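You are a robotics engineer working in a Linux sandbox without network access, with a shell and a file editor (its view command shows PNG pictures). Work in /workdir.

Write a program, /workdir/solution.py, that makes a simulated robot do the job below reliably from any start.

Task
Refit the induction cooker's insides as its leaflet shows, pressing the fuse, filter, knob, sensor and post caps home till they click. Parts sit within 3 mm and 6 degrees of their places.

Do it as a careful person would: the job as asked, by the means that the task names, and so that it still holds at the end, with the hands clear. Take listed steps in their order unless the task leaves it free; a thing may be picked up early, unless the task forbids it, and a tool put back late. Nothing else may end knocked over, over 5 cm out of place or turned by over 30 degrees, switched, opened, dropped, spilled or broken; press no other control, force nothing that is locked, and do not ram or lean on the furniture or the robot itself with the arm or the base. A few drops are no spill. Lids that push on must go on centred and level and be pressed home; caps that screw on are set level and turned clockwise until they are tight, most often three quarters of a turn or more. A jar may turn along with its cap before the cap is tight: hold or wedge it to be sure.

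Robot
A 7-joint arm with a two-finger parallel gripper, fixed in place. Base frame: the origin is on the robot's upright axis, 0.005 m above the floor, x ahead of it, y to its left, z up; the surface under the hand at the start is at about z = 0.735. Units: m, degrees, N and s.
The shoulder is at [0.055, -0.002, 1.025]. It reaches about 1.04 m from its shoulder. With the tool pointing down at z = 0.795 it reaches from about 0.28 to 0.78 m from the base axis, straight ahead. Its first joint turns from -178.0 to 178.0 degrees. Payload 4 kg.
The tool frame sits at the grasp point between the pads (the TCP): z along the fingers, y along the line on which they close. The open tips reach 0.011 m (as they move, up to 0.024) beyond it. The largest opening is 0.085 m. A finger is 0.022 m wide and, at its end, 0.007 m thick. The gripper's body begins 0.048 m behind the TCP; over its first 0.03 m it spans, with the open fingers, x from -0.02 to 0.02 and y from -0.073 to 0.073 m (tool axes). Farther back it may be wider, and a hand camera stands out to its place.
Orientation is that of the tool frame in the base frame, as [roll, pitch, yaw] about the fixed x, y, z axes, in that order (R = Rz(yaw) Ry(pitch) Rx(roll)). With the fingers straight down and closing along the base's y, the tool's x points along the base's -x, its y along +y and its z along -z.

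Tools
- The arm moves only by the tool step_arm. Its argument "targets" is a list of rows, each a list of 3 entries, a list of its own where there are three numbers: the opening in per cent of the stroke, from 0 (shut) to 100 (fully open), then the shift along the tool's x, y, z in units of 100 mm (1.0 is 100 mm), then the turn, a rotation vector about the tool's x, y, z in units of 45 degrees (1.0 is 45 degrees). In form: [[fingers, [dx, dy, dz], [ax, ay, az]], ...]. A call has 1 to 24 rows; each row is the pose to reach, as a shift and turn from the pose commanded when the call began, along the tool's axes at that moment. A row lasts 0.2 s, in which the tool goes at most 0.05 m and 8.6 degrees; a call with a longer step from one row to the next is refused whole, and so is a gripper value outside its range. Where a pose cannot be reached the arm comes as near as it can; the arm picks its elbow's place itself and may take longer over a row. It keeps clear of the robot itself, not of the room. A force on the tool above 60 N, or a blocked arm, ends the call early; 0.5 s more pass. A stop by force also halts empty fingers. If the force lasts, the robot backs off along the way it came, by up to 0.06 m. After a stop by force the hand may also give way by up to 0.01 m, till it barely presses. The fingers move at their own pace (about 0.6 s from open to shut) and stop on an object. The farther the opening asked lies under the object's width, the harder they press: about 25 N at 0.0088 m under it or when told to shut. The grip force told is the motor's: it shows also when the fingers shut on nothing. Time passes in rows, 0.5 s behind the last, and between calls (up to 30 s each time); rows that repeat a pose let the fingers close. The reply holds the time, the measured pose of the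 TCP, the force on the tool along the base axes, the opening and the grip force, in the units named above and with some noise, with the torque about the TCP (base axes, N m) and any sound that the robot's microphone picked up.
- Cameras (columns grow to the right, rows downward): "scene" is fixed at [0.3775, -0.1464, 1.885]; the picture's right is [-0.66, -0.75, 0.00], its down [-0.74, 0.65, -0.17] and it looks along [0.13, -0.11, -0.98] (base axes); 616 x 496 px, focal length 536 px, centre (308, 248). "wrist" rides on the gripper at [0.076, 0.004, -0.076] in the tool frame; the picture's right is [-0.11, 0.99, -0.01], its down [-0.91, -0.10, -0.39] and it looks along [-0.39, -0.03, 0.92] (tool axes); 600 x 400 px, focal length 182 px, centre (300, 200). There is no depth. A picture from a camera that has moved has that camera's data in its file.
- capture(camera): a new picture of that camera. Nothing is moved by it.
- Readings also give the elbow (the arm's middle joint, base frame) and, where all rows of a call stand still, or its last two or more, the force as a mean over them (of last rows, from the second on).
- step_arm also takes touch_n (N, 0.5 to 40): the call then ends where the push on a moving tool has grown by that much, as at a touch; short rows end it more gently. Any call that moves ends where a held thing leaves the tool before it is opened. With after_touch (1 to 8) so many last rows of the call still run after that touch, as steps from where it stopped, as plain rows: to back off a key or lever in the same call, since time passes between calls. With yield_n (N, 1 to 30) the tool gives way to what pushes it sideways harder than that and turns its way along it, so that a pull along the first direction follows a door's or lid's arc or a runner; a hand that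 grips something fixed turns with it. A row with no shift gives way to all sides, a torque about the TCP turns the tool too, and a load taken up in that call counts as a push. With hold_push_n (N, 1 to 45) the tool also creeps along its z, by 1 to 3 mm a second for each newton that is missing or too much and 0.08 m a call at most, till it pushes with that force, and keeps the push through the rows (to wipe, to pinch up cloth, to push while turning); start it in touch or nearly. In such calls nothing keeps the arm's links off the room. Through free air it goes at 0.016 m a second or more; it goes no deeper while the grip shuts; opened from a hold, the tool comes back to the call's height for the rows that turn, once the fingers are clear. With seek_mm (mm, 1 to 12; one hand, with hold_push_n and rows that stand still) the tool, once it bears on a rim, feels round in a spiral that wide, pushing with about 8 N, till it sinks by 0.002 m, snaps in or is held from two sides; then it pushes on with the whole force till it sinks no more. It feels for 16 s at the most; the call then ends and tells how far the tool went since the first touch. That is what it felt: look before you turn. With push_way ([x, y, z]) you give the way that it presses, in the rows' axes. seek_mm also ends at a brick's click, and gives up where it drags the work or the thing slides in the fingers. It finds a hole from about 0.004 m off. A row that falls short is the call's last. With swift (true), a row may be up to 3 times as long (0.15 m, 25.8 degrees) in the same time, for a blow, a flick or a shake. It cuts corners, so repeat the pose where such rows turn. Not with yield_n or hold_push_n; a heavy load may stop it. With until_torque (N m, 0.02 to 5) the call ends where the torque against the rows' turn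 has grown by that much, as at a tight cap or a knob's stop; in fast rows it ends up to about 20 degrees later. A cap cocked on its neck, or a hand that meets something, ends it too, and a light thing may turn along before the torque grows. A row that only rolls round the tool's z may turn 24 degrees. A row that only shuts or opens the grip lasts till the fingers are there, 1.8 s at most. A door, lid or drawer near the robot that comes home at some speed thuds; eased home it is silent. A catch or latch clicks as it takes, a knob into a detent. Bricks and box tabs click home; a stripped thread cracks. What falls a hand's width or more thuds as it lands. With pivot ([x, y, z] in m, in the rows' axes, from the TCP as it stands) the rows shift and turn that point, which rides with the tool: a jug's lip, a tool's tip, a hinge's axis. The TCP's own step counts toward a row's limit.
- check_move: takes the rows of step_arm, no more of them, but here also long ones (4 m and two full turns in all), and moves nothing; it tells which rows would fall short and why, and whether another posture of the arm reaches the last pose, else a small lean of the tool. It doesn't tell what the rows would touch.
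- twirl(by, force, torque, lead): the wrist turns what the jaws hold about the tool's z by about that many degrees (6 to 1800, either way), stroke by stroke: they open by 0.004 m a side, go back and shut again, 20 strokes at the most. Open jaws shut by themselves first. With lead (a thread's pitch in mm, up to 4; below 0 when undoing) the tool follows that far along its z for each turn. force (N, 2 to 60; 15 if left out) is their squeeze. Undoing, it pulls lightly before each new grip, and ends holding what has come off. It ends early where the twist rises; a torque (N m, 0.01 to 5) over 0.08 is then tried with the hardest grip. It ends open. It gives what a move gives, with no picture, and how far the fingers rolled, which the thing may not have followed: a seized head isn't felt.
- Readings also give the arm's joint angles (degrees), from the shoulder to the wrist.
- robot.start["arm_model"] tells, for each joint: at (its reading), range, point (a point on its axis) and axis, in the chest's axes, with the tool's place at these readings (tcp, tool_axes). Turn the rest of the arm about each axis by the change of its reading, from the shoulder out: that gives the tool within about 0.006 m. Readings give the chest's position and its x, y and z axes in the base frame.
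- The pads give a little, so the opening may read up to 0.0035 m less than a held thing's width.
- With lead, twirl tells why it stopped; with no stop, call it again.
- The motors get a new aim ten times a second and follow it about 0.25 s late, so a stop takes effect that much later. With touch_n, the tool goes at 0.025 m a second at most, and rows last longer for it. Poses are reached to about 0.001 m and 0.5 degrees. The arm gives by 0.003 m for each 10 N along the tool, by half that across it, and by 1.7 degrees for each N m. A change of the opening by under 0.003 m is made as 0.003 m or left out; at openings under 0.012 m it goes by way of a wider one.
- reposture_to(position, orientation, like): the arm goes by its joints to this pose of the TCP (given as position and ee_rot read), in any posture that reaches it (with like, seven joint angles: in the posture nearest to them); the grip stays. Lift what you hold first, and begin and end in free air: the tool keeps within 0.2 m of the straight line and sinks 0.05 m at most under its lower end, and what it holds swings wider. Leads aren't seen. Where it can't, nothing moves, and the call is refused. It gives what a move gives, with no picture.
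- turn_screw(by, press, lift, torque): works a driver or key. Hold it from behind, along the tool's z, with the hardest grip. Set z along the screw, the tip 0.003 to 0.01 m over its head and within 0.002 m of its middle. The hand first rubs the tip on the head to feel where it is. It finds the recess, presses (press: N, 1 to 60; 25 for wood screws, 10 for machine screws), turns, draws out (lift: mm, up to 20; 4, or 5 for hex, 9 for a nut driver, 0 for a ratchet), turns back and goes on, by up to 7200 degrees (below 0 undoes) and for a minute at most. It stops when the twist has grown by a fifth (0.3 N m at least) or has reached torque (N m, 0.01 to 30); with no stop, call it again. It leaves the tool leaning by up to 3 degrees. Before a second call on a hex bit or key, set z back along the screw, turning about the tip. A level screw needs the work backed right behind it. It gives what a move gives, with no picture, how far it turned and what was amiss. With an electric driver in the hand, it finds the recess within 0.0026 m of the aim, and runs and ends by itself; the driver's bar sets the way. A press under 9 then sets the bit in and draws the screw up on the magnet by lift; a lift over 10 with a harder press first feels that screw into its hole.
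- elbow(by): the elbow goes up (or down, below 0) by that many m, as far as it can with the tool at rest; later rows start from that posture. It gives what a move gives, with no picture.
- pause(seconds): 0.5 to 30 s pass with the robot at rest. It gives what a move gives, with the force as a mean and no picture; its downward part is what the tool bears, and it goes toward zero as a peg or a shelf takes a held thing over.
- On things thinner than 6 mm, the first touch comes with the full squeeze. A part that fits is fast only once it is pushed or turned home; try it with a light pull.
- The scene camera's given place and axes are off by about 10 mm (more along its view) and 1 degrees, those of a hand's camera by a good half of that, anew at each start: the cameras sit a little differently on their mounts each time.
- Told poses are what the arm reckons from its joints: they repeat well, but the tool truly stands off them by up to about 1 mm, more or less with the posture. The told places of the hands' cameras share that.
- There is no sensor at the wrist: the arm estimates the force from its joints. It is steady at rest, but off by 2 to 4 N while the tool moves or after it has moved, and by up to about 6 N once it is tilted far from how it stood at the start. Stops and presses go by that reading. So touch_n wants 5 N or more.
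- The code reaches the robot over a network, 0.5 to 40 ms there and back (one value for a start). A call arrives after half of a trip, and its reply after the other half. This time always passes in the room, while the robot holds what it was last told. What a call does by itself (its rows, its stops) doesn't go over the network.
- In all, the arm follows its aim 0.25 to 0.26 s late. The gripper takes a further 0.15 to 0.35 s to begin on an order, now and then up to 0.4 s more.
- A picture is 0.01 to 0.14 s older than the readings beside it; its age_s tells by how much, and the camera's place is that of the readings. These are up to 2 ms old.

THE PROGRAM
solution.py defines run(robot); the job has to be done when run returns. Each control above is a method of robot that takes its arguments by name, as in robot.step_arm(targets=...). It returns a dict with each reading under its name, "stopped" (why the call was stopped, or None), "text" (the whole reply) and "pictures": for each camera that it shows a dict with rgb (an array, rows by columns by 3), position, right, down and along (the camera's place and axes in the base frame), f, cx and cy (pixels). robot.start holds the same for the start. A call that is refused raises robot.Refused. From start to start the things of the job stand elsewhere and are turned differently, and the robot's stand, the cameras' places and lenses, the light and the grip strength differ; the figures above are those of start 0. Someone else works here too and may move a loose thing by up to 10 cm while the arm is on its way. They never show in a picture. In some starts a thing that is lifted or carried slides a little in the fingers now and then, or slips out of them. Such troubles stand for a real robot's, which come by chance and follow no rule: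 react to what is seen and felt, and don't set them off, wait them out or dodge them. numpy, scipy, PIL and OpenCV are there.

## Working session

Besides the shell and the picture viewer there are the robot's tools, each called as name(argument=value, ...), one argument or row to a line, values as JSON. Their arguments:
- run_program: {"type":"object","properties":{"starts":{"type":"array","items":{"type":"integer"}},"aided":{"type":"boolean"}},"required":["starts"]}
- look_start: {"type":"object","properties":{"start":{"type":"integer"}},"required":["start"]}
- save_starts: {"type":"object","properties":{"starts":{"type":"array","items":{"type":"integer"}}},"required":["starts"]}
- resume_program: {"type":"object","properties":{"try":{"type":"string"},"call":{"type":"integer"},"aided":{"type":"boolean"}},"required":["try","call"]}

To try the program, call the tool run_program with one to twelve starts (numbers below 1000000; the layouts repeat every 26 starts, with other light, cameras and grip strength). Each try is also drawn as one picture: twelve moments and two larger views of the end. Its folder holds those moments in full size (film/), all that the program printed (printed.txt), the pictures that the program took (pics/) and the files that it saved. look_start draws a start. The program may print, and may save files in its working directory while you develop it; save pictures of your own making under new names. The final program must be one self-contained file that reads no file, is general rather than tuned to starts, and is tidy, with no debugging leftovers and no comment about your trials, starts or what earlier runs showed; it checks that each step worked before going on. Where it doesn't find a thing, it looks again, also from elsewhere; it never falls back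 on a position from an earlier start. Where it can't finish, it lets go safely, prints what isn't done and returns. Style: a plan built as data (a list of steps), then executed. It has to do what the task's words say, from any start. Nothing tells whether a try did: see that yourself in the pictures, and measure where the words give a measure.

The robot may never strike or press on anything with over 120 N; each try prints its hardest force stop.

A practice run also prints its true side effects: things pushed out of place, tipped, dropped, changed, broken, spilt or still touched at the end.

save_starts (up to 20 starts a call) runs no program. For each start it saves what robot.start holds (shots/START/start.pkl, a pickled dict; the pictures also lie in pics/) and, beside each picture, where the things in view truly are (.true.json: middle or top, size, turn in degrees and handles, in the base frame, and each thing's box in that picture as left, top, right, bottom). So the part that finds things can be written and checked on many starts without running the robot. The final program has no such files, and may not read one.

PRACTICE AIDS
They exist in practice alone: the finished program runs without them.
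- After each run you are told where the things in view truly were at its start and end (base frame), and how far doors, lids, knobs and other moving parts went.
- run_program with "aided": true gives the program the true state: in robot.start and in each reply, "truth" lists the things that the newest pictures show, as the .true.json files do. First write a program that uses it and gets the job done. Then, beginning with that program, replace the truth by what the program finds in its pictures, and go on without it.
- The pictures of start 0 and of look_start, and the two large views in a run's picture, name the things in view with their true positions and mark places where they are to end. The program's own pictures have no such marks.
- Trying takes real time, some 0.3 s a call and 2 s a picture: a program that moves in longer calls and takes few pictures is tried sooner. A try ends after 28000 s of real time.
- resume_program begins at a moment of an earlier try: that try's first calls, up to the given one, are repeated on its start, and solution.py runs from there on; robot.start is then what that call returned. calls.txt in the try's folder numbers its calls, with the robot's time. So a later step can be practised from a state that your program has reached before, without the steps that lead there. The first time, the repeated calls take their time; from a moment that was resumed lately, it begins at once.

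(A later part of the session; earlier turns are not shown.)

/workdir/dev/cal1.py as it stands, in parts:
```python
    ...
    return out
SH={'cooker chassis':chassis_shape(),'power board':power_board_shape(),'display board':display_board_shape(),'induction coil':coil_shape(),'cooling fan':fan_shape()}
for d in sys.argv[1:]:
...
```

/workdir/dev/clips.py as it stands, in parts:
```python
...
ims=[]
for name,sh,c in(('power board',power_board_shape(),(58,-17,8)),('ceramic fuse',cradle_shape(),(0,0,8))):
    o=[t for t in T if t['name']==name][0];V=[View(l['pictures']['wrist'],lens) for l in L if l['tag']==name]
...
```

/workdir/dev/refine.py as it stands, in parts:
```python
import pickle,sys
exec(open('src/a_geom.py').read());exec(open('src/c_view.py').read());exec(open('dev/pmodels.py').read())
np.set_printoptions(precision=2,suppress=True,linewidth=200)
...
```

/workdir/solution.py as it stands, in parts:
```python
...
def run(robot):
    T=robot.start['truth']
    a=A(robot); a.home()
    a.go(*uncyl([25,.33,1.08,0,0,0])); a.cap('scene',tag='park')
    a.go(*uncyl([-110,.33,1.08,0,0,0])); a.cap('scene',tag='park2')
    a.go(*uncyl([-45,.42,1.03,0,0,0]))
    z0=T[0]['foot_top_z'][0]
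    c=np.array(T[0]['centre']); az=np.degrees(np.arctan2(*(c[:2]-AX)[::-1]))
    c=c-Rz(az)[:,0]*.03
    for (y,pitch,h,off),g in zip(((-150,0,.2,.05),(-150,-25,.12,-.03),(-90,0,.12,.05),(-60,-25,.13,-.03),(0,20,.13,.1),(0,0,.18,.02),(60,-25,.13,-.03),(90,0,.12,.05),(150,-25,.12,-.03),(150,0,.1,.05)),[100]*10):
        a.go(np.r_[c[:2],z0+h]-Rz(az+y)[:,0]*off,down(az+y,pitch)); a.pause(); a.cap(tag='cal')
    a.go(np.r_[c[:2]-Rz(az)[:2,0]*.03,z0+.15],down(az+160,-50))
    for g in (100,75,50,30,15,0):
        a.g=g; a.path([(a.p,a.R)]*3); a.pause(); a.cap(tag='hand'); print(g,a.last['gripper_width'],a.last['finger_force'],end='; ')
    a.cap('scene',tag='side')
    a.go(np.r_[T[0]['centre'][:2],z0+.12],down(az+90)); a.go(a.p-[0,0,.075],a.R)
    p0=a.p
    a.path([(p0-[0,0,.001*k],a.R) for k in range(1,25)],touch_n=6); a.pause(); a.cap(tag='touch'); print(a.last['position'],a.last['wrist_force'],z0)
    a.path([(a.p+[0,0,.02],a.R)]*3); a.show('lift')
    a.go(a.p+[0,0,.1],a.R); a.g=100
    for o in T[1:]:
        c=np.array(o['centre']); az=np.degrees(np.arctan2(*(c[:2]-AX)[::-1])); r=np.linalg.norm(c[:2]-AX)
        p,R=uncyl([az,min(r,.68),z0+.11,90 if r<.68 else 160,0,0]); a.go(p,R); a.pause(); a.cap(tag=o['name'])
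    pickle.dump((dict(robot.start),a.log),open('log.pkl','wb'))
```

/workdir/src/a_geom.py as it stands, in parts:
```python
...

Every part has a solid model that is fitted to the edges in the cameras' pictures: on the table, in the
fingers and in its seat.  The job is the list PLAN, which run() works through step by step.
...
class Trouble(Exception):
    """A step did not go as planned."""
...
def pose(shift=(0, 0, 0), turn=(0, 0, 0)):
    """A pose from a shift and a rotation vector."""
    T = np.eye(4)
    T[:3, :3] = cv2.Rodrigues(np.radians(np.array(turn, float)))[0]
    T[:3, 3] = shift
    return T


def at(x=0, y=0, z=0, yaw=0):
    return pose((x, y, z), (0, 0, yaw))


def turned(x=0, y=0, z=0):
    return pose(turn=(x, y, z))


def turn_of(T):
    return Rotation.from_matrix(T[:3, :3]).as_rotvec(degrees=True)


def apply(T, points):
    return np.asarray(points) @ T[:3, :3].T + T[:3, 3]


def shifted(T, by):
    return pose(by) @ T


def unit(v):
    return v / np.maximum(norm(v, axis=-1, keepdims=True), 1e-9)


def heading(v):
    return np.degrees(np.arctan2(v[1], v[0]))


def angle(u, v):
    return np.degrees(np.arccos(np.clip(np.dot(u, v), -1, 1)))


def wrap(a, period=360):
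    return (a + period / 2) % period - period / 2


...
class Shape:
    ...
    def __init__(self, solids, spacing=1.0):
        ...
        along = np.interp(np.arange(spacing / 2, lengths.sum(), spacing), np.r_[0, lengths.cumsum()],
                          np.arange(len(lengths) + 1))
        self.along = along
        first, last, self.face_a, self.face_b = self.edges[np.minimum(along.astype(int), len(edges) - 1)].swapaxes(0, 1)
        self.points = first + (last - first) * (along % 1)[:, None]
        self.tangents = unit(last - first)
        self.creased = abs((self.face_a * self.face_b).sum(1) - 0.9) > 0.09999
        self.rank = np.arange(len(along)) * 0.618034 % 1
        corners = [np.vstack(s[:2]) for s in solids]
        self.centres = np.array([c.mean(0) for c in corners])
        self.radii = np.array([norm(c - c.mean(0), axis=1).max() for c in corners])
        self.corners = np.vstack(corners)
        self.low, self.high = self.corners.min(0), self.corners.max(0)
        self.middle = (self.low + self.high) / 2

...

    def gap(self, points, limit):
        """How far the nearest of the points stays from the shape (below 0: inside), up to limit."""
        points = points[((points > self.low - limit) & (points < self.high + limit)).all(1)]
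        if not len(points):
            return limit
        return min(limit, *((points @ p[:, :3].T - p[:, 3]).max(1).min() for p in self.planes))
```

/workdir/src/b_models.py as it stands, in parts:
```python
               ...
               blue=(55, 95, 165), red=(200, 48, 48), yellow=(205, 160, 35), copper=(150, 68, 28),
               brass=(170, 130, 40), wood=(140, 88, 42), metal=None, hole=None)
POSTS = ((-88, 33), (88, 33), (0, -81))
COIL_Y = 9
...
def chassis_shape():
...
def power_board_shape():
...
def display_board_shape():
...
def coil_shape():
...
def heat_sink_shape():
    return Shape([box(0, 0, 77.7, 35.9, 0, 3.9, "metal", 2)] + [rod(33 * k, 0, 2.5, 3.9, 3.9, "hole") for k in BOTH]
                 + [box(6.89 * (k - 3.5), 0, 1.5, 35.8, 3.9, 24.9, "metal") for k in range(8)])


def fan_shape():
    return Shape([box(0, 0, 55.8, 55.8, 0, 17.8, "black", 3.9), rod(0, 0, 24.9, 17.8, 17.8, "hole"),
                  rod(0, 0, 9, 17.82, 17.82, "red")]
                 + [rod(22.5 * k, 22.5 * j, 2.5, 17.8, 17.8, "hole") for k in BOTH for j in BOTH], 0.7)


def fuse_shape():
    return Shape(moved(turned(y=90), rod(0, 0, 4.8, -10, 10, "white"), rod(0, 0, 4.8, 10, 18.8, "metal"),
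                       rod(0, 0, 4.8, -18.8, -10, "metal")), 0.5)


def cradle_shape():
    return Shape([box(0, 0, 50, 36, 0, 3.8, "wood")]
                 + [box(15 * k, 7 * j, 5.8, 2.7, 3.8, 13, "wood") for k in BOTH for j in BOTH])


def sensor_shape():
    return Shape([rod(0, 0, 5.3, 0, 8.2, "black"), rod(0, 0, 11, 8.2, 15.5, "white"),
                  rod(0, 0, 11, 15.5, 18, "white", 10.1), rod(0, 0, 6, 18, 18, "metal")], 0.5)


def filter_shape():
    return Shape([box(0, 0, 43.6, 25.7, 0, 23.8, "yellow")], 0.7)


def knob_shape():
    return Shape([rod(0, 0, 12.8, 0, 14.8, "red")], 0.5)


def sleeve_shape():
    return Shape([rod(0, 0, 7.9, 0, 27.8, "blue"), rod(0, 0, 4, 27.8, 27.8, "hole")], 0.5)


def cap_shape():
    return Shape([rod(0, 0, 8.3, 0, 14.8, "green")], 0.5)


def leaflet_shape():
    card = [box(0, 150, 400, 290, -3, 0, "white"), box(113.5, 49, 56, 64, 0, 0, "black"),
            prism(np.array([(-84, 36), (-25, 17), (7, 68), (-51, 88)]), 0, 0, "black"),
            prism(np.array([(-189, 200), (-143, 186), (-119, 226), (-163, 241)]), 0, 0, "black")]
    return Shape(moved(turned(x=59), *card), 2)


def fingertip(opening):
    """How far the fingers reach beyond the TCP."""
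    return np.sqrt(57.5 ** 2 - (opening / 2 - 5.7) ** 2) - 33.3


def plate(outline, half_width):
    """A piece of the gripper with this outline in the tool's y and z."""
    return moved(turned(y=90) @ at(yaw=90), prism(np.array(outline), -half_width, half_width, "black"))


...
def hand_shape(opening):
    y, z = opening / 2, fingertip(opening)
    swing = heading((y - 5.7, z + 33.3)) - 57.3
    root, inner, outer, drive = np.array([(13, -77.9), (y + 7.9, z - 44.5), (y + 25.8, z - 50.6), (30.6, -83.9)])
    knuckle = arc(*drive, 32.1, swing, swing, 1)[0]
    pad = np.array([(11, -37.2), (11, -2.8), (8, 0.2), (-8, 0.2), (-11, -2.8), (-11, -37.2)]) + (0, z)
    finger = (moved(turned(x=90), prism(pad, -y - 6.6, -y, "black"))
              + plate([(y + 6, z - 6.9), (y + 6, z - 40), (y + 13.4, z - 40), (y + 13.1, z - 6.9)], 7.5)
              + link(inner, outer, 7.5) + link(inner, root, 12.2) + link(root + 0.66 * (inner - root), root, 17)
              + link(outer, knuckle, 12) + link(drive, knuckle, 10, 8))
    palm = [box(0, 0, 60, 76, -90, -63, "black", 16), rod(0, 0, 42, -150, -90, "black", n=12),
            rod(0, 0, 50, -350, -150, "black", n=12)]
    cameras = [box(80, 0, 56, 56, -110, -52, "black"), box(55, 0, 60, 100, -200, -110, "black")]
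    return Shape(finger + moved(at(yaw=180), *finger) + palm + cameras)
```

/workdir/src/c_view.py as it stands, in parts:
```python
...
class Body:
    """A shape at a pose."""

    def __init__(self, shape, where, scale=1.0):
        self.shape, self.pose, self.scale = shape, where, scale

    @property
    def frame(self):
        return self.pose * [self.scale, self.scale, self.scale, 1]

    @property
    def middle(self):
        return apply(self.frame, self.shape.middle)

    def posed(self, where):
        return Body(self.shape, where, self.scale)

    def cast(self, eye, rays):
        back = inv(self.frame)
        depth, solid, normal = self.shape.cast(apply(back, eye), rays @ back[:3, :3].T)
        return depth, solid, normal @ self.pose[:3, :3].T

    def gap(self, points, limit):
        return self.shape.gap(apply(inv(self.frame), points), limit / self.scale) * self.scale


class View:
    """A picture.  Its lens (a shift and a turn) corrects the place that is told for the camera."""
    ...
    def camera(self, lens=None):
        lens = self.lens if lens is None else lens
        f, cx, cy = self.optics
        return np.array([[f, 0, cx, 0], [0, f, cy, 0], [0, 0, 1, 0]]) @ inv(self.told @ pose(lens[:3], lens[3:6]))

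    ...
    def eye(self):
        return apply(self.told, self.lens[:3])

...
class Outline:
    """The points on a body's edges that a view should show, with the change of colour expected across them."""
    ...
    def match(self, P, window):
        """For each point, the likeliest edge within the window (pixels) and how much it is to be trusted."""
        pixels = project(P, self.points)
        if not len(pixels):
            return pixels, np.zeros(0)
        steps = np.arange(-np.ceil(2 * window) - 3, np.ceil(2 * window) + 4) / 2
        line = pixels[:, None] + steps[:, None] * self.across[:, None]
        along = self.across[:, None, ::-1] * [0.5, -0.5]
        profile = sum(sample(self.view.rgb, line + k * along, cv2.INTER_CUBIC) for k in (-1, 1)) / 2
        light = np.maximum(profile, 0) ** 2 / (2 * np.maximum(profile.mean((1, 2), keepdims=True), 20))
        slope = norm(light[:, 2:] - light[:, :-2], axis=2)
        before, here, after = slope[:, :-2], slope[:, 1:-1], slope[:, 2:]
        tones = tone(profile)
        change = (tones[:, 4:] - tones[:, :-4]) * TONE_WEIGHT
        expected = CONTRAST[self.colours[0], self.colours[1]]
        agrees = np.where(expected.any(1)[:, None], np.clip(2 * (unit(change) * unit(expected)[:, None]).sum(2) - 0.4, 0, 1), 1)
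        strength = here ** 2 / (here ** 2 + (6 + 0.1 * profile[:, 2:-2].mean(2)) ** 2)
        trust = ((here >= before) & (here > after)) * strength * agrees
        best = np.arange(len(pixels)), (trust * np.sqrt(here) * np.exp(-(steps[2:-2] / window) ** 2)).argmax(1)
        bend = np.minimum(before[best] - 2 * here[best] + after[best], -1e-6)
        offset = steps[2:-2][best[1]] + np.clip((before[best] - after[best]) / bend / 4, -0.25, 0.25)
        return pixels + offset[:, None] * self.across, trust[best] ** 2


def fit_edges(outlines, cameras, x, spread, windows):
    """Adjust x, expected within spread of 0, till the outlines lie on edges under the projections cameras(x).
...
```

View /workdir/v/a.png

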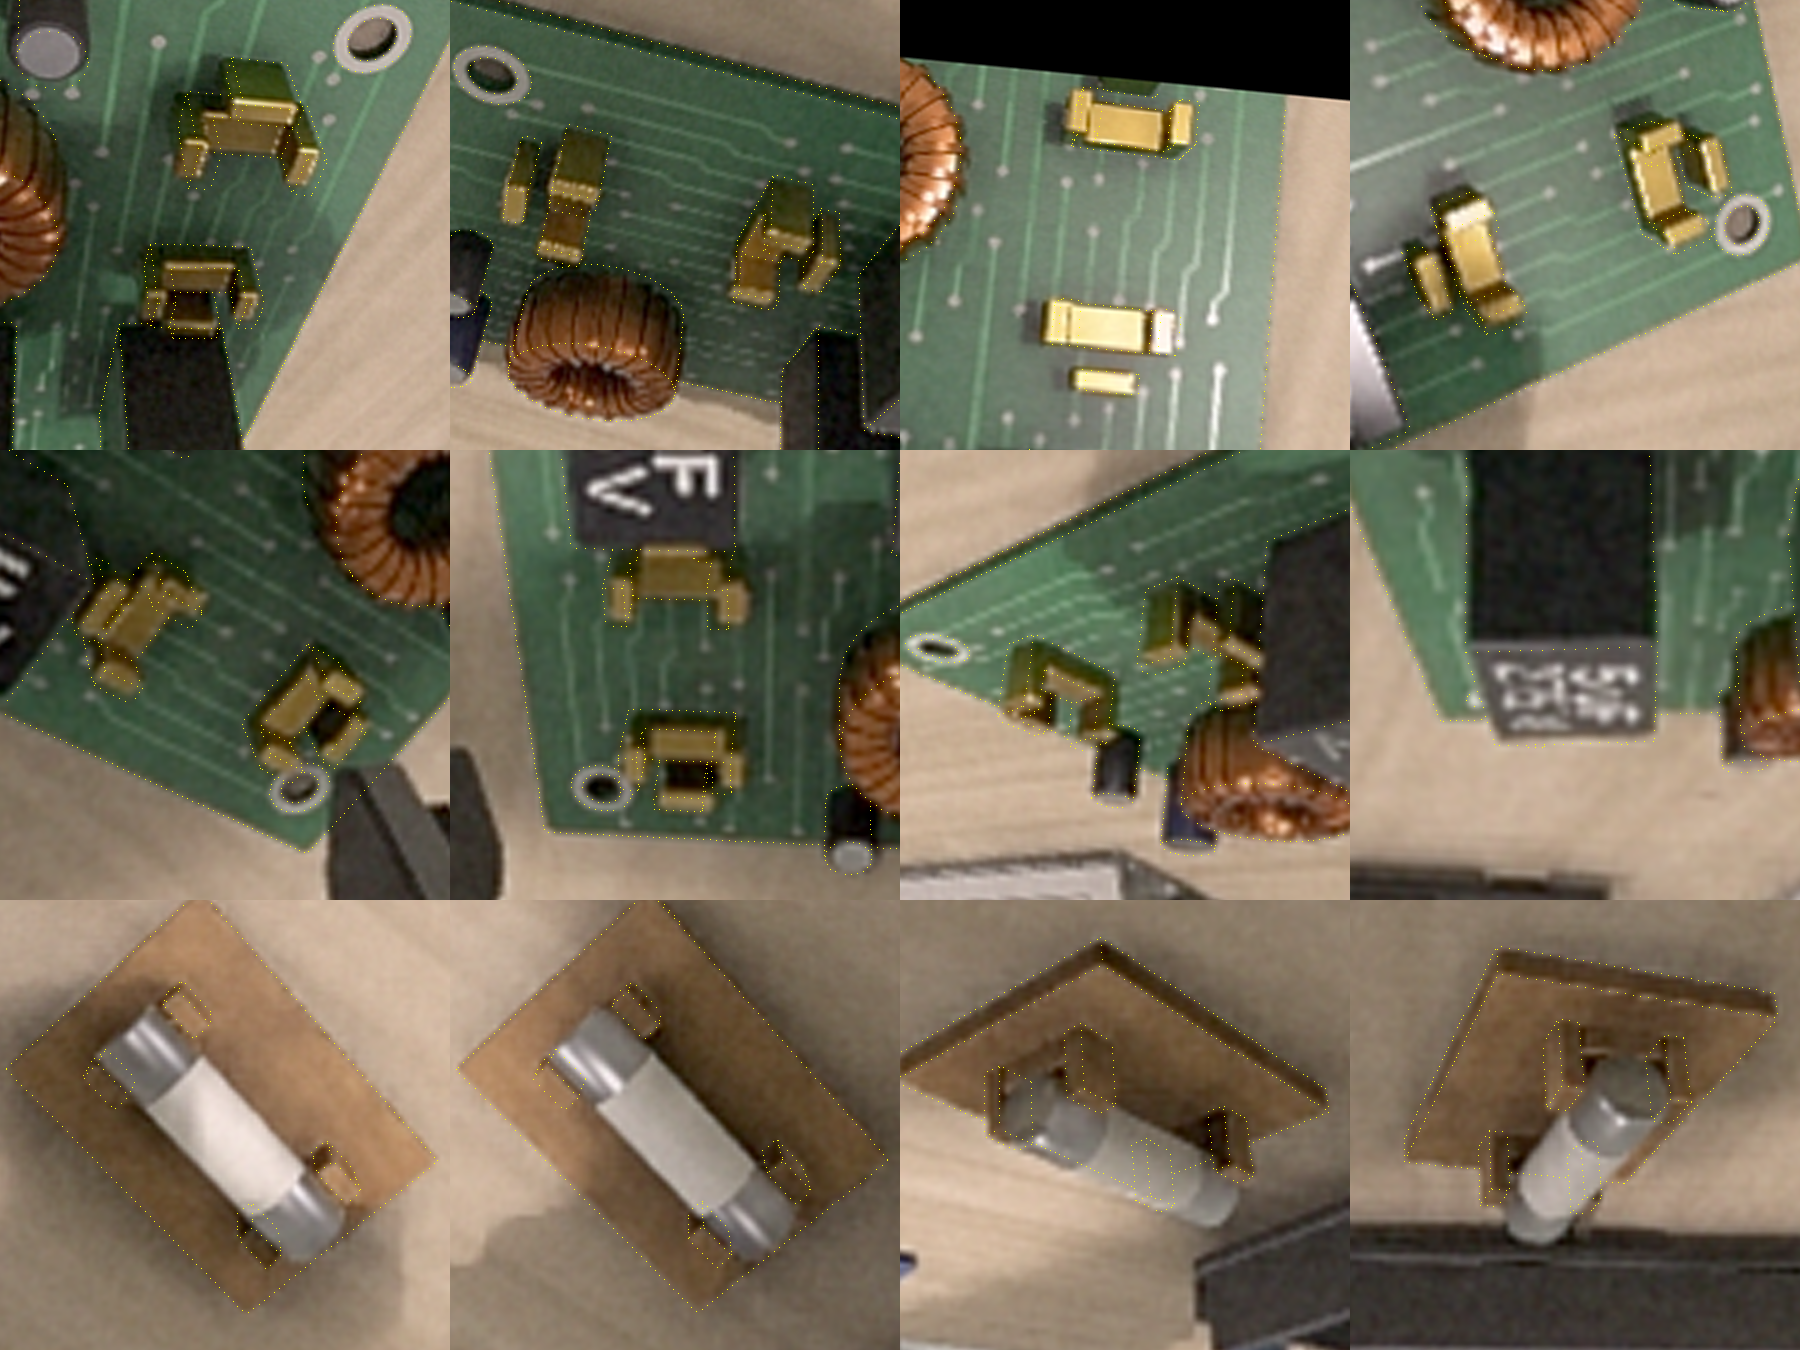

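```bash
cd /workdir && python - <<'E'
s=open('src/b_models.py').read()
a=s.index('    pad = np.array');b=s.index('              + plate([(y + 6, z - 6.9)')
s=s[:a]+'    finger = (plate([(y, z), (y, z - 37.2), (y + 6.6, z - 37.2), (y + 6.6, z)], 11)\n'+s[b:]
s=s.replace('wood=(140, 88, 42), metal=None','wood=(140, 88, 42), silver=(190, 188, 185), metal=None')
s=s.replace('box(0, 0, 77.7, 35.9, 0, 3.9, "metal", 2)','box(0, 0, 77.7, 35.9, 0, 3.9, "silver", 2)').replace('3.9, 24.9, "metal")','3.9, 24.9, "silver")')
s+='''

# ---------------------------------------------------------------- the job

# A grip: its middle, the lowest height for the fingertips, the direction they close in and the width they hold.
Grip = namedtuple("Grip", "x y z yaw width")
# A kind of part looks the same after a turn by its period; round parts are tried at every ROUND degrees.
Kind = namedtuple("Kind", "name shape period grips")
ROUND = 15

CHASSIS = Kind("chassis", chassis_shape(), 360, ())
LEAFLET = Kind("leaflet", leaflet_shape(), 360, ())
CRADLE = Kind("fuse rest", cradle_shape(), 180, ())
POWER_BOARD = Kind("power board", power_board_shape(), 360,
                   (Grip(12, 1, 7, 90, 52), Grip(12, 18, 8, 0, 30), Grip(12, -16, 14, 0, 30)))
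HEAT_SINK = Kind("heat sink", heat_sink_shape(), 180, (Grip(0, 0, 13, 90, 36), Grip(0, 0, 14.5, 0, 50)))
FUSE = Kind("fuse", fuse_shape(), 180, (Grip(0, 0, -3.3, 90, 9.6),))
FILTER = Kind("filter", filter_shape(), 180, (Grip(0, 0, 12, 90, 26), Grip(0, 0, 12, 0, 44)))
FAN = Kind("fan", fan_shape(), 90, (Grip(0, 0, 5, 90, 56),))
DISPLAY = Kind("display board", display_board_shape(), 360, (Grip(-5, 0, 4.5, 90, 18), Grip(-8, 0, 6.5, 0, 42)))
KNOB = Kind("knob", knob_shape(), ROUND, (Grip(0, 0, 3, 90, 25.6),))
SLEEVE = Kind("sleeve", sleeve_shape(), ROUND, (Grip(0, 0, 12, 90, 16),))
COIL = Kind("coil", coil_shape(), 360, tuple(Grip(0, 0, 9.8, yaw, 32) for yaw in range(0, 180, ROUND)))
SENSOR = Kind("heat sensor", sensor_shape(), ROUND, (Grip(0, 0, 9.7, 90, 22),))
CAP = Kind("post cap", cap_shape(), ROUND, (Grip(0, 0, 3, 90, 16.6),))

# A step: the part, what it goes on, its seat there, the height above the seat at which they meet, and whether it clicks.
Step = namedtuple("Step", "kind host seat entry clicks")
PLAN = [
    Step(POWER_BOARD, CHASSIS, at(0, 88, 14), 9, False),
    Step(HEAT_SINK, POWER_BOARD, at(-50, 16, 2), 12, False),
    Step(FUSE, POWER_BOARD, at(58, -17, 11.2), 7, True),
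    Step(FILTER, CHASSIS, at(55, -35, 8), 9, True),
    Step(FAN, CHASSIS, at(-55, -35, 8), 14, False),
    Step(DISPLAY, CHASSIS, at(0, -117, 14), 9, False),
    Step(KNOB, DISPLAY, at(45, 0, 9), 10, True),
    *[Step(SLEEVE, CHASSIS, at(x, y, 18), 42, False) for x, y in POSTS],
    Step(COIL, CHASSIS, at(0, COIL_Y, 46), 14, False),
    Step(SENSOR, COIL, at(0, 0, 9.6), 8, True),
    *[Step(CAP, CHASSIS, at(x, y, 51), 9, True) for x, y in POSTS],
]
'''
open('src/b_models.py','w').write(s)
E
cat > dev/lay.py <<'E'
exec(open('dev/common.py').read())
for k in range(26):
    T=json.load(open(f'shots/{k}/pics/000_scene.true.json'))['things'];o={t['name']:t for t in T}
    c=o['cooker chassis'];S=(c['size'][0]+c['size'][1])/.52
    def pol(t):
        p=np.array(t['centre'][:2])*1000-(60,0);return norm(p),heading(p),wrap(t['yaw']-heading(p))
    C=at(*np.array(c['centre'])*1000,c['yaw'])
    rs=[norm(apply(C,np.array(p)*S)[:2]-(60,0)) for p in[(12,89,0),(-50,104,0),(58,71,0),(55,-35,0),(-55,-35,0),(0,-117,0),(0,9,0)]]
    print(k,'%.2f'%S,'ch %.0f %.0f %.0f'%pol(c),np.round(rs).astype(int),*[n[:5]+' %.0f %.0f %.0f'%pol(o[n]) for n in o if pol(o[n])[0]>760 and n[:4] in('powe','heat','cool','disp','cera','main') and 'sensor' not in n])
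E
python dev/lay.py
```

```text
0 1.07 ch 537 -39 -92 [633 653 615 501 505 412 547] power 766 -21 -110
1 1.08 ch 558 -55 -79 [655 662 647 536 512 435 567]
2 0.96 ch 628 -56 -93 [713 732 696 594 599 515 637] ceram 847 -33 -69
3 0.96 ch 568 -49 -94 [653 672 635 533 541 456 577]
4 1.05 ch 604 -42 -81 [699 708 689 580 562 483 614] power 777 -20 -122
5 1.02 ch 590 -20 -168 [604 668 554 528 639 577 592]
6 1.04 ch 539 -48 -95 [630 652 611 501 511 418 548] power 787 -21 -134
7 0.99 ch 517 -56 -88 [605 621 591 487 483 401 526]
8 1.08 ch 583 -50 -91 [680 699 662 548 550 457 593] power 787 -24 93
9 1.06 ch 499 -46 82 [408 384 439 546 530 621 489]
10 1.00 ch 680 -44 -113 [759 796 727 628 673 575 689] power 863 -17 157
11 0.95 ch 546 -51 -77 [631 635 625 529 504 439 554] power 889 -29 145
12 1.07 ch 568 -48 -76 [664 668 658 550 520 447 577] power 765 -23 -123
13 0.95 ch 606 -47 -86 [692 704 679 579 572 495 615]
14 0.97 ch 585 -45 -92 [671 689 655 552 556 472 594] power 806 -25 138
15 1.05 ch 652 -56 -95 [744 766 723 612 623 529 661]
16 0.98 ch 548 -55 -72 [635 635 633 536 501 440 557]
17 0.99 ch 590 -60 -67 [676 671 677 582 538 485 598]
18 1.05 ch 522 -19 -84 [617 629 605 495 483 400 532]
19 0.95 ch 543 -47 -102 [624 650 601 502 525 435 552]
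20 1.04 ch 573 -57 -66 [662 656 665 567 517 465 581]
21 1.03 ch 630 -55 -101 [718 745 694 585 609 512 639] power 776 -24 -156
22 1.03 ch 554 -60 -70 [645 643 644 544 503 443 563]
23 1.08 ch 665 -46 -93 [760 782 741 626 633 539 674] power 836 -26 -112
24 1.01 ch 637 -55 -96 [726 748 705 598 611 519 646]
25 0.93 ch 456 -15 109 [374 387 377 474 505 560 448]
```

```bash
cd /workdir && python - <<'E'
s=open('src/c_view.py').read()
s=s.replace('''    def posed(self, where):
        return Body(self.shape, where, self.scale)
''','''    @property
    def corners(self):
        return apply(self.frame, self.shape.corners)

    @property
    def radius(self):
        return norm(self.shape.high - self.shape.low) * self.scale / 2

    def posed(self, where):
        return Body(self.shape, where, self.scale)
''')
s=s.replace('''    def gap(self, points, limit):
        return self.shape.gap(apply(inv(self.frame), points), limit / self.scale) * self.scale
''','''    def gap(self, other, limit):
        """The room between two bodies (below 0: they overlap), up to limit."""
        if norm(self.middle - other.middle) > self.radius + other.radius + limit:
            return limit
        return min(a.shape.gap(apply(inv(a.frame) @ b.frame, b.shape.sparse), limit / a.scale) * a.scale
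                   for a, b in ((self, other), (other, self)))
''')
s=s.replace('''np.where(expected.any(1)[:, None],''','''np.where(norm(expected, axis=1)[:, None] > 0.3,''')
s+='''

Fit = namedtuple("Fit", "move support")


def fit(bodies, views, spread, others=(), axes=np.eye(4), stages=((3, 2), (1.5, 1, 1))):
    """The move that brings the bodies, as one, onto their edges; spread is the error expected along and about the axes."""
    centre = shifted(axes, bodies[0].middle - axes[:3, 3])
    x = np.zeros(6)

    def move(x):
        return centre @ pose(x[:3], x[3:]) @ inv(centre)

    def cameras(x):
        return [P @ body.frame for P in [view.camera() @ move(x) for view in views] for body in bodies]

    for windows in stages:
        now = [body.posed(move(x) @ body.pose) for body in bodies]
        outlines = [Outline(body, view, [b for b in (*now, *others) if b is not body]) for view in views for body in now]
        x, _, support = fit_edges(outlines, cameras, x, spread, windows)
    support = np.hstack(support)
    return Fit(move(x), support.sum() / (len(support) + 3))
'''
open('src/c_view.py','w').write(s)
s=open('src/a_geom.py').read()
s=s.replace('''        corners = [np.vstack(s[:2]) for s in solids]
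''','''        self.sparse = self.points[::max(1, round(2 / spacing))]
        corners = [np.vstack(s[:2]) for s in solids]
        self.boxes = np.array([(c.min(0), c.max(0)) for c in corners])
''')
a=s.index('        points = points[((points > self.low - limit)')
s=s[:a]+'''        points = points[((points > self.low - limit) & (points < self.high + limit)).all(1)]
        near = ((points > self.boxes[:, :1] - limit) & (points < self.boxes[:, 1:] + limit)).all(2)
        return min([limit] + [(points[inside] @ planes[:, :3].T - planes[:, 3]).max(1).min()
                              for planes, inside in zip(self.planes, near) if inside.any()])
'''
open('src/a_geom.py','w').write(s)
E
cat > src/e_arm.py <<'E'


# ---------------------------------------------------------------- the arm

SHOULDER = np.array([60, 0, 1025])
WRIST = (0, 0, -309.5)
REACH = 716
STROKE = 85
UP = np.array([0, 0, 1.0])


def polar(T):
    """A tool pose about the first joint: azimuth, radius, height, roll, and its lean sideways and inward."""
    azimuth = heading(T[:3, 3] - SHOULDER)
    local = at(yaw=-azimuth) @ T
    lean = unit(np.cross(-UP, local[:3, 2])) * angle(-UP, local[:3, 2])
    return np.array([azimuth, norm((T[:3, 3] - SHOULDER)[:2]), T[2, 3], heading((turned(*-lean) @ local)[:, 0]), *lean[:2]])


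def from_polar(azimuth, radius, height, roll=0, sideways=0, inward=0):
    return at(*SHOULDER[:2], 0, azimuth) @ at(radius, 0, height) @ turned(sideways, inward) @ at(yaw=roll) @ turned(x=180)


def stretch(T):
    return norm(apply(T, WRIST) - SHOULDER)


def raised(T, by):
    return shifted(T, by * UP)


def sweep(first, last):
    """Poses from one polar pose to another, easing in and out, each within a row of the one before."""
    count = 2
    while True:
        poses = [from_polar(*(first + (last - first) * (1 - np.cos(t)) / 2)) for t in np.linspace(0, np.pi, count + 1)]
        steps = [inv(a) @ b for a, b in zip(poses, poses[1:])]
        excess = max(max(norm(s[:3, 3]) / 45, norm(turn_of(s)) / 7.8) for s in steps)
        if excess <= 1:
            return poses[1:]
        count = max(count + 1, int(count * excess))


class Arm:
    """The robot's controls, in terms of tool poses in the base frame."""

    def __init__(self, robot):
        self.robot = robot
        self.read(robot.start)
        self.asked = self.opening
        self.clicks = 0

    def read(self, reply):
        self.pose = pose(np.array(reply["position"]) * 1000)
        self.pose[:3, :3] = Rotation.from_euler("xyz", reply["ee_rot"], degrees=True).as_matrix()
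        self.opening = float(np.clip(reply["gripper_width"] * 1000, 0, STROKE))
        self.force, self.joints = np.array(reply["wrist_force"]), reply["joint angles"]
        self.stopped = reply.get("stopped")

    @property
    def polar(self):
        here = polar(self.pose)
        here[3] = self.joints[6] + wrap(here[3] - self.joints[6])
        return here

    def follow(self, poses, **options):
        """Go through the poses, a row each; False if something stopped the arm."""
        for first in range(0, len(poses), 24):
            steps = [inv(self.pose) @ T for T in poses[first:first + 24]]
            rows = [[100 * self.asked / STROKE, (s[:3, 3] / 100).tolist(), (turn_of(s) / 45).tolist()] for s in steps]
            self.read(self.robot.step_arm(targets=rows, **options))
            if self.stopped or norm((self.pose - poses[first:first + 24][-1])[:3, 3]) > 15:
                return False
        return True

    def line(self, goal, pace, rest=0, **options):
        """Go straight to the goal at so many mm a row, then rest for some rows."""
        step = inv(self.pose) @ goal
        count = int(max(norm(step[:3, 3]) / pace, norm(turn_of(step)) / 6)) + 1
        poses = [self.pose @ pose(step[:3, 3] * t, turn_of(step) * t) for t in np.arange(1, count + 1) / count]
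        return self.follow(poses + [goal] * rest, **options)

    def set_opening(self, opening):
        self.asked = float(np.clip(opening, 0, STROKE))
        self.follow([self.pose] * 2)

    def pause(self):
        self.read(self.robot.pause(seconds=0.5))

    def reposture(self, goal):
        """Go to a pose in free air with the elbow up."""
        angles = Rotation.from_matrix(goal[:3, :3]).as_euler("xyz", degrees=True)
        self.read(self.robot.reposture_to(position=(goal[:3, 3] / 1000).tolist(), orientation=angles.tolist(),
                                          like=[polar(goal)[0], 18, 0, 88, 0, 74, 0]))
E
cat > src/f_job.py <<'E'


# ---------------------------------------------------------------- the bench

HOME = from_polar(-45, 420, 1030)
CHASSIS_VIEWS = ((-160, 0, 190, 70), (-150, -25, 130, -10), (-70, 0, 130, 60), (0, 20, 140, 110), (70, 0, 130, 60), (150, -25, 130, -10))
RESTING = (10, 10, 0.03, 0.01, 0.01, 10)
Hold = namedtuple("Hold", "tool width cost")
MARGIN = 10


class Bench:
    def __init__(self, robot):
        self.robot, self.arm = robot, Arm(robot)
        self.lens = {"scene": np.zeros(6), "wrist": np.zeros(6)}
        self.mounts = []
        self.table, self.scale = 740, 1.0
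        self.cooker, self.loose, self.fixtures = [], [], []
        self.held = None

    @property
    def bodies(self):
        return self.cooker + self.loose + self.fixtures

    def others(self, *bodies):
        return [b for b in self.bodies if b not in bodies]

    def look(self):
        self.arm.pause()
        view = View(self.robot.capture(camera="wrist")["pictures"]["wrist"], self.lens["wrist"])
        view.hand = Body(hand_shape(round(self.arm.opening, 1)), self.arm.pose)
        return view

    def calibrate(self):
        chassis = self.cooker[0]
        azimuth = heading(chassis.middle - SHOULDER)
        views = []
        for roll, lean, height, back in CHASSIS_VIEWS:
            T = at(*chassis.middle[:2], self.table + height, azimuth + roll) @ at(-back) @ turned(x=180) @ turned(y=lean)
            self.travel(self.pulled_in(T))
            views.append(self.look())
        lens = self.lens["wrist"]
        for windows in ((24, 16, 12), (8, 6, 4), (3, 2, 1)):
            outlines = [Outline(v.hand, v, pitch=4) for v in views]
            lens[:], _, sup = fit_edges(outlines, lambda x: [v.camera(x) @ v.hand.frame for v in views], lens, (8, 8, 8, .02, .02, .02), windows)
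        note('lens fingers', lens, np.hstack(sup).mean())
        for windows in ((8, 6, 4), (3, 2), (1.5, 1, 1)):
            outlines = [Outline(b, v, pitch=p) for v in views for b, p in ((chassis, 1.5), (v.hand, 6))]

            def changed(x):
                return Body(chassis.shape, chassis.pose @ pose(x[6:9], x[9:12]), chassis.scale + x[12] / 100)

            def cameras(x):
                return [v.camera(x[:6]) @ b.frame for v in views for b in (changed(x), v.hand)]

            x, _, sup = fit_edges(outlines, cameras, np.r_[lens, np.zeros(7)], (8, 8, 8, .5, .5, .5, 20, 20, 20, .05, .05, 5, 5), windows)
            lens[:], chassis = x[:6], changed(x)
        self.cooker[0], self.table, self.scale = chassis, chassis.pose[2, 3], chassis.scale
        note('lens', lens, chassis.pose[:3, 3], turn_of(chassis.pose), chassis.scale, np.hstack(sup[::2]).mean())

    # ---- moving

    def moving(self, tool, opening=None):
        hand = Body(hand_shape(round(self.arm.opening if opening is None else opening)), tool)
        return [hand] + ([self.held.posed(tool @ self.held.pose)] if self.held else [])

    def aloft(self, tool):
        """The tool pose raised till the hand and its load pass over everything on the table."""
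        top = max(b.corners[:, 2].max() for b in self.cooker + self.loose)
        return raised(tool, max(0, top + 14 - min(b.corners[:, 2].min() for b in self.moving(tool))))

    def is_free(self, tool):
        return stretch(tool) < REACH + 4 and all(a.gap(b, 15) >= 15 for a in self.moving(tool) for b in self.fixtures)

    def pulled_in(self, tool):
        place = polar(tool)
        while not self.is_free(from_polar(*place)) and place[1] > 350:
            place[1] -= 10
        return from_polar(*place)

    def travel(self, goal):
        arm = self.arm
        up = self.aloft(arm.pose)
        if up[2, 3] > arm.pose[2, 3] + 4:
            arm.line(up, 20)
        first, last = arm.polar, polar(self.pulled_in(self.aloft(goal)))
        for radius in (None, 600, 500, 400):
            stops = [first, *(np.r_[p[0], min(p[1], radius), p[2:]] for p in (first, last) if radius), last]
            poses = [T for a, b in zip(stops, stops[1:]) for T in sweep(a, b)]
            if all(map(self.is_free, poses[1:])):
                break
        if not arm.follow(poses) or (norm((goal - poses[-1])[:3, 3]) > 1 and not arm.line(goal, 15)):
            raise Trouble(f"the arm was stopped on its way: {arm.stopped}")

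    # ---- choosing grips

    def holds(self, kind):
        for rank, grip in enumerate(kind.grips):
            width = grip.width * self.scale
            for lean in range(-60, 61, 6):
                slope = np.tan(np.radians(lean))
                along = np.sign(lean) * (11 - min(11, 2 * np.hypot(1, 1 / (abs(slope) + 1e-6))))
                drop = (11 - abs(along)) * abs(np.sin(np.radians(lean)))
                for flip in (-90, 90):
                    T = (at(*np.array(grip[:3]) * self.scale + drop * UP, grip.yaw + flip) @ turned(x=180) @ turned(y=lean)
                         @ at(along, 0, -fingertip(width)))
                    yield Hold(T, width, abs(lean) + (12 if rank and grip.width != kind.grips[0].width else 0))

    def rate(self, hold, where, obstacles):
        """The cost of using a hold on a part at this pose."""
        tool = where @ hold.tool
        if max(stretch(tool), stretch(raised(tool, 60))) > REACH:
            return np.inf
        place = polar(tool)
        hands = [Body(hand_shape(round(hold.width + extra)), tool) for extra in (0, MARGIN)]
        room = min([8] + [hand.gap(b, 8) for hand in hands for b in obstacles])
        if room < 0.7 or hands[0].corners[:, 2].min() < self.table + 1:
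            return np.inf
        return 40 / room + max(0, abs(place[3]) - 160) * 2 + max(0, stretch(tool) - 680) / 3 + max(0, place[5]) + abs(place[3]) / 40

    def best_turn(self, kind, hold, where, obstacles):
        turns = [where @ at(yaw=yaw) for yaw in range(0, 360, kind.period)]
        return min(((self.rate(hold, T, obstacles), T) for T in turns), key=lambda c: c[0])

    def choose(self, kind, part, seat):
        best = (np.inf, None, None)
        for hold in sorted(self.holds(kind), key=lambda h: h.cost):
            if hold.cost + 10 > best[0]:
                break
            if Body(hand_shape(round(hold.width + MARGIN)), part.pose @ hold.tool).gap(part, 2) < 0.7:
                continue
            cost, where = self.best_turn(kind, hold, part.pose, self.others(part))
            if cost + hold.cost + 5 < best[0]:
                cost += hold.cost + self.best_turn(kind, hold, seat, self.others(part))[0]
                best = min(best, (cost, hold, where), key=lambda c: c[0])
        return best

    # ---- skills

    def seat(self, step):
        host = next(b for b in self.cooker if b.shape is step.host.shape)
        return host.pose @ at(*step.seat[:3, 3] * self.scale)

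    def refit_cooker(self, views, others=()):
        result = fit(self.cooker, views, (3, 3, 0.5, 0.02, 0.02, 1), others)
        note('cooker', apply(result.move, self.cooker[0].middle) - self.cooker[0].middle, turn_of(result.move), result.support)
        for body in self.cooker:
            body.pose = result.move @ body.pose

    def refit(self, part, views, spread=RESTING, **options):
        result = fit([part], views, spread, self.others(part), **options)
        note('refit', apply(result.move, part.middle) - part.middle, turn_of(result.move), result.support)
        part.pose = result.move @ part.pose
        return result.support

    def pick(self, step, part):
        arm, kind = self.arm, step.kind
        spread = RESTING[:5] + (0.01 if kind.period == ROUND else 10,)
        cost, hold, part.pose = self.choose(kind, part, self.seat(step))
        if hold is None:
            raise Trouble("no hold")
        note('hold', cost, hold.cost, hold.width, polar(part.pose @ hold.tool))
        arm.asked = min(STROKE, hold.width + 30)
        self.travel(self.pulled_in(self.aloft(part.pose @ hold.tool)))
        views = [self.look()]
        self.refit(part, views, spread)
        arm.asked = hold.width + MARGIN
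        arm.line(raised(part.pose @ hold.tool, 26), 15)
        views.append(self.look())
        self.refit(part, views, spread)
        if not arm.line(part.pose @ hold.tool, 4, touch_n=10):
            raise Trouble("touched " + str(arm.stopped))
        note('at grip', (inv(part.pose @ hold.tool) @ arm.pose)[:3, 3])
        arm.set_opening(hold.width - 10)
        note('width', arm.opening, hold.width)
        self.refit(part, [self.look()], spread)
        self.loose.remove(part)
        self.held = part.posed(inv(arm.pose) @ part.pose)
        note('in hand', (self.held.pose @ hold.tool)[:3, 3], turn_of(self.held.pose @ hold.tool))
        arm.line(raised(arm.pose, 15), 5)
        return hold

    def check_held(self, view):
        part = self.held.posed(self.arm.pose @ self.held.pose)
        result = fit([part], [view], (3, 0.2, 3, 0.2, 3, 0.2), self.bodies, axes=self.arm.pose)
        R = self.arm.pose[:3, :3]
        note('held', (apply(result.move, part.middle) - part.middle) @ R, turn_of(result.move) @ R, result.support, self.arm.opening)
        return part

    def place(self, step, hold):
        arm, kind = self.arm, step.kind
        turn = inv(self.seat(step)) @ self.best_turn(kind, hold, self.seat(step), self.bodies)[1]

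        def tool(height):
            return self.seat(step) @ turn @ at(z=height) @ inv(self.held.pose)

        entry = step.entry * self.scale
        self.travel(tool(entry + 16))
        for height in (entry + 6, entry + 3):
            view = self.look()
            self.refit_cooker([view], [self.check_held(view)])
            arm.line(tool(height), 4)
            note('above', (inv(tool(height)) @ arm.pose)[:3, 3], turn_of(inv(tool(height)) @ arm.pose))
        arm.pause()
        arm.line(tool(-4), 1.2, touch_n=8)
        arm.pause()
        note('down', (arm.pose - tool(0))[:3, 3], arm.force, arm.stopped)
        view = self.look()
        self.check_held(view)
        if step.clicks:
            for force in (12, 25, 40):
                arm.follow([arm.pose] * 8, hold_push_n=force, push_way=(-UP @ arm.pose[:3, :3]).tolist())
                note('pressed', force, (arm.pose - tool(0))[:3, 3], arm.force, arm.stopped)
            arm.line(raised(arm.pose, max(0, arm.force[2] - 3) * 0.3), 3)
            note('relaxed', (arm.pose - tool(0))[:3, 3], arm.force, arm.stopped)
            self.check_held(self.look())
        part = self.held.posed(self.seat(step) @ turn)
        arm.set_opening(hold.width + MARGIN)
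        self.held = None
        self.cooker.append(part)
        arm.line(raised(arm.pose, 28), 6)
        view = self.look()
        self.refit_cooker([view])
        self.refit(part, [view], (1, 1, 1, 0.01, 0.01, 0.01 if kind.period == ROUND else 1))
E
cat > dev/hooks.py <<'E'


# ---- development hooks
import pickle, time, traceback
np.set_printoptions(precision=2, suppress=True, linewidth=200)
LOG = open('log.txt', 'w'); SHOTS = []; CALLS = [0]
KINDS = {k.name: k for k in list(globals().values()) if isinstance(k, Kind)}
NAMES = {id(k.shape): k.name for k in KINDS.values()}
def note(*a):
    print('[%d %.0f]' % (CALLS[0], time.process_time()), *[('%.3f' % x if isinstance(x, float) else x) for x in a], file=LOG, flush=True)
class Spy:
    def __init__(s, r): s.r = r; s.start = r.start; s.Refused = r.Refused; s.bench = None
    def __getattr__(s, n):
        f = getattr(s.r, n)
        def g(**k):
            CALLS[0] += 1
            r = f(**k)
            if n == 'capture':
                b = s.bench; dump = lambda l: [(NAMES.get(id(x.shape)), x.pose.copy(), x.scale) for x in l]
                p = dict(r['pictures'][k['camera']]); del p['rgb']
                SHOTS.append(dict(call=CALLS[0], camera=k['camera'], picture=p, truth=r.get('truth'), lens=b.lens[k['camera']].copy(), tool=b.arm.pose.copy(), opening=b.arm.opening,
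                                  cooker=dump(b.cooker), loose=dump(b.loose), fixtures=dump(b.fixtures), held=dump([b.held] if b.held else []), table=b.table))
            else:
                extra = {x: r[x] for x in r if x not in s.start and x not in ('text', 'stopped', 'pictures', 'truth') and 'joints allow' not in x}
                if extra or r.get('stopped'): note('   >>', n, {x: k[x] for x in k if x != 'targets'}, str(r.get('stopped'))[:150], extra)
            return r
        return g
E
cat > dev/aided.py <<'E'
TRUE = {'cooker chassis': CHASSIS, 'power board': POWER_BOARD, 'heat sink': HEAT_SINK, 'cooling fan': FAN, 'display board': DISPLAY, 'induction coil': COIL, 'blue sleeve': SLEEVE, 'ceramic fuse': FUSE, 'mains filter': FILTER, 'red dial knob': KNOB, 'heat sensor': SENSOR, 'green post cap': CAP}
def run(robot):
    robot = Spy(robot); b = robot.bench = Bench(robot); T = robot.start['truth']
    S = (T[0]['size'][0] + T[0]['size'][1]) / .52; Z = T[0]['foot_top_z'][0] * 1000
    def body(o, S, Z): return Body(TRUE[o['name']].shape, at(o['centre'][0] * 1000, o['centre'][1] * 1000, Z + 13.2 * S * ('fuse' in o['name']), o['yaw']) @ at(y=12 * S * ('coil' in o['name'])), S)
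    try:
        b.cooker = [body(T[0], S, Z)]; b.table = Z
        b.arm.reposture(HOME); b.arm.asked = STROKE
        b.calibrate()
        b.loose = [body(o, b.scale, b.table) for o in T[1:] if o['name'] in TRUE]
        b.fixtures = [Body(CRADLE.shape, x.pose @ at(z=-13.2 * S), S) for x in b.loose if x.shape is FUSE.shape]
        for step in PLAN:
            note('=====', step.kind.name)
            part = next((x for x in b.loose if x.shape is step.kind.shape), None)
            if part is None: continue
            b.place(step, b.pick(step, part))
        b.travel(from_polar(-110, 330, 1080))
    except Exception:
        note(traceback.format_exc()); print(traceback.format_exc()[-600:])
    pickle.dump(SHOTS, open('shots.pkl', 'wb'))
E
cat src/*.py dev/hooks.py dev/aided.py > solution.py; python -c "
import solution as s, numpy as np
b=s.Bench.__new__(s.Bench);b.scale=1
for h in b.holds(s.CAP):
    if h.cost in(0,24,48):
        c=s.Body(s.hand_shape(17),h.tool).corners[:8]; print(h.cost,c[c[:,2].argmin()],h.tool[:3,2])
"; rm -f log.txt
```

```text
48 [ 1.81 -8.5   3.01] [-0.74 -0.   -0.67]
48 [-1.81  8.5   3.01] [ 0.74 -0.   -0.67]
24 [ 4.5  -8.5   3.01] [-0.41 -0.   -0.91]
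24 [-4.5   8.5   3.01] [ 0.41  0.   -0.91]
0 [-11.    -8.5    3.01] [ 0. -0. -1.]
0 [11.    8.5   3.01] [ 0.  0. -1.]
24 [-4.5  -8.5   3.01] [ 0.41 -0.   -0.91]
24 [4.5  8.5  3.01] [-0.41  0.   -0.91]
48 [-1.81 -8.5   3.01] [ 0.74 -0.   -0.67]
48 [1.81 8.5  3.01] [-0.74  0.   -0.67]
```

run_program(
  starts=[7],
  aided=true,
)

```text
start 7: the program ran to its end; ended at 652 s after 514 calls; force stops 0; side effects: none; picture: runs/007_start7/film.png
truly, at the start (base frame, m): cooker chassis middle [0.351, -0.427, 0.774], turned -144.0 degrees; power board middle [0.672, -0.292, 0.758], turned -128.0 degrees; heat sink middle [0.54, -0.159, 0.757], turned -118.0 degrees; cooling fan middle [0.564, -0.01, 0.753], turned 172.0 degrees; display board middle [0.424, -0.142, 0.754], turned -121.0 degrees; induction coil middle [0.282, -0.807, 0.753], turned -131.0 degrees; blue sleeve middle [0.194, -0.549, 0.758], turned -45.0 degrees; blue sleeve middle [0.541, -0.559, 0.758], turned 13.0 degrees; blue sleeve middle [0.147, -0.51, 0.758], turned -124.0 degrees; ceramic fuse middle [0.457, -0.251, 0.757], turned 66.0 degrees; mains filter middle [0.643, -0.15, 0.756], turned 9.0 degrees; red dial knob middle [0.341, -0.2, 0.752], turned -154.0 degrees; heat sensor middle [0.396, -0.649, 0.753], turned -103.0 degrees; green post cap middle [0.147, -0.587, 0.752], turned -135.0 degrees; green post cap middle [0.093, -0.645, 0.752], turned -75.0 degrees; green post cap middle [0.243, -0.556, 0.752], turned 134.0 degrees
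truly, at the end (base frame, m): cooker chassis middle [0.366, -0.355, 0.774], turned -142.0 degrees; power board middle [0.42, -0.424, 0.772], turned -142.0 degrees; heat sink middle [0.469, -0.405, 0.773], turned -142.0 degrees; cooling fan middle [0.388, -0.293, 0.761], turned 128.0 degrees; display board middle [0.295, -0.263, 0.768], turned -142.0 degrees; induction coil middle [0.373, -0.583, 0.772], turned -147.0 degrees; blue sleeve middle [0.455, -0.327, 0.776], turned -10.0 degrees; blue sleeve middle [0.317, -0.434, 0.776], turned -7.0 degrees; blue sleeve middle [0.317, -0.291, 0.776], turned -96.0 degrees; ceramic fuse middle [0.364, -0.447, 0.77], turned 38.0 degrees; mains filter middle [0.301, -0.361, 0.764], turned -142.0 degrees; red dial knob middle [0.26, -0.29, 0.775], turned 97.0 degrees; heat sensor middle [0.474, -0.867, 0.755], turned 101.0 degrees; green post cap middle [0.415, -0.4, 0.768], turned -146.0 degrees; green post cap middle [0.322, -0.51, 0.752], turned -83.0 degrees; green post cap middle [0.304, -0.362, 0.784], turned 155.0 degrees
```

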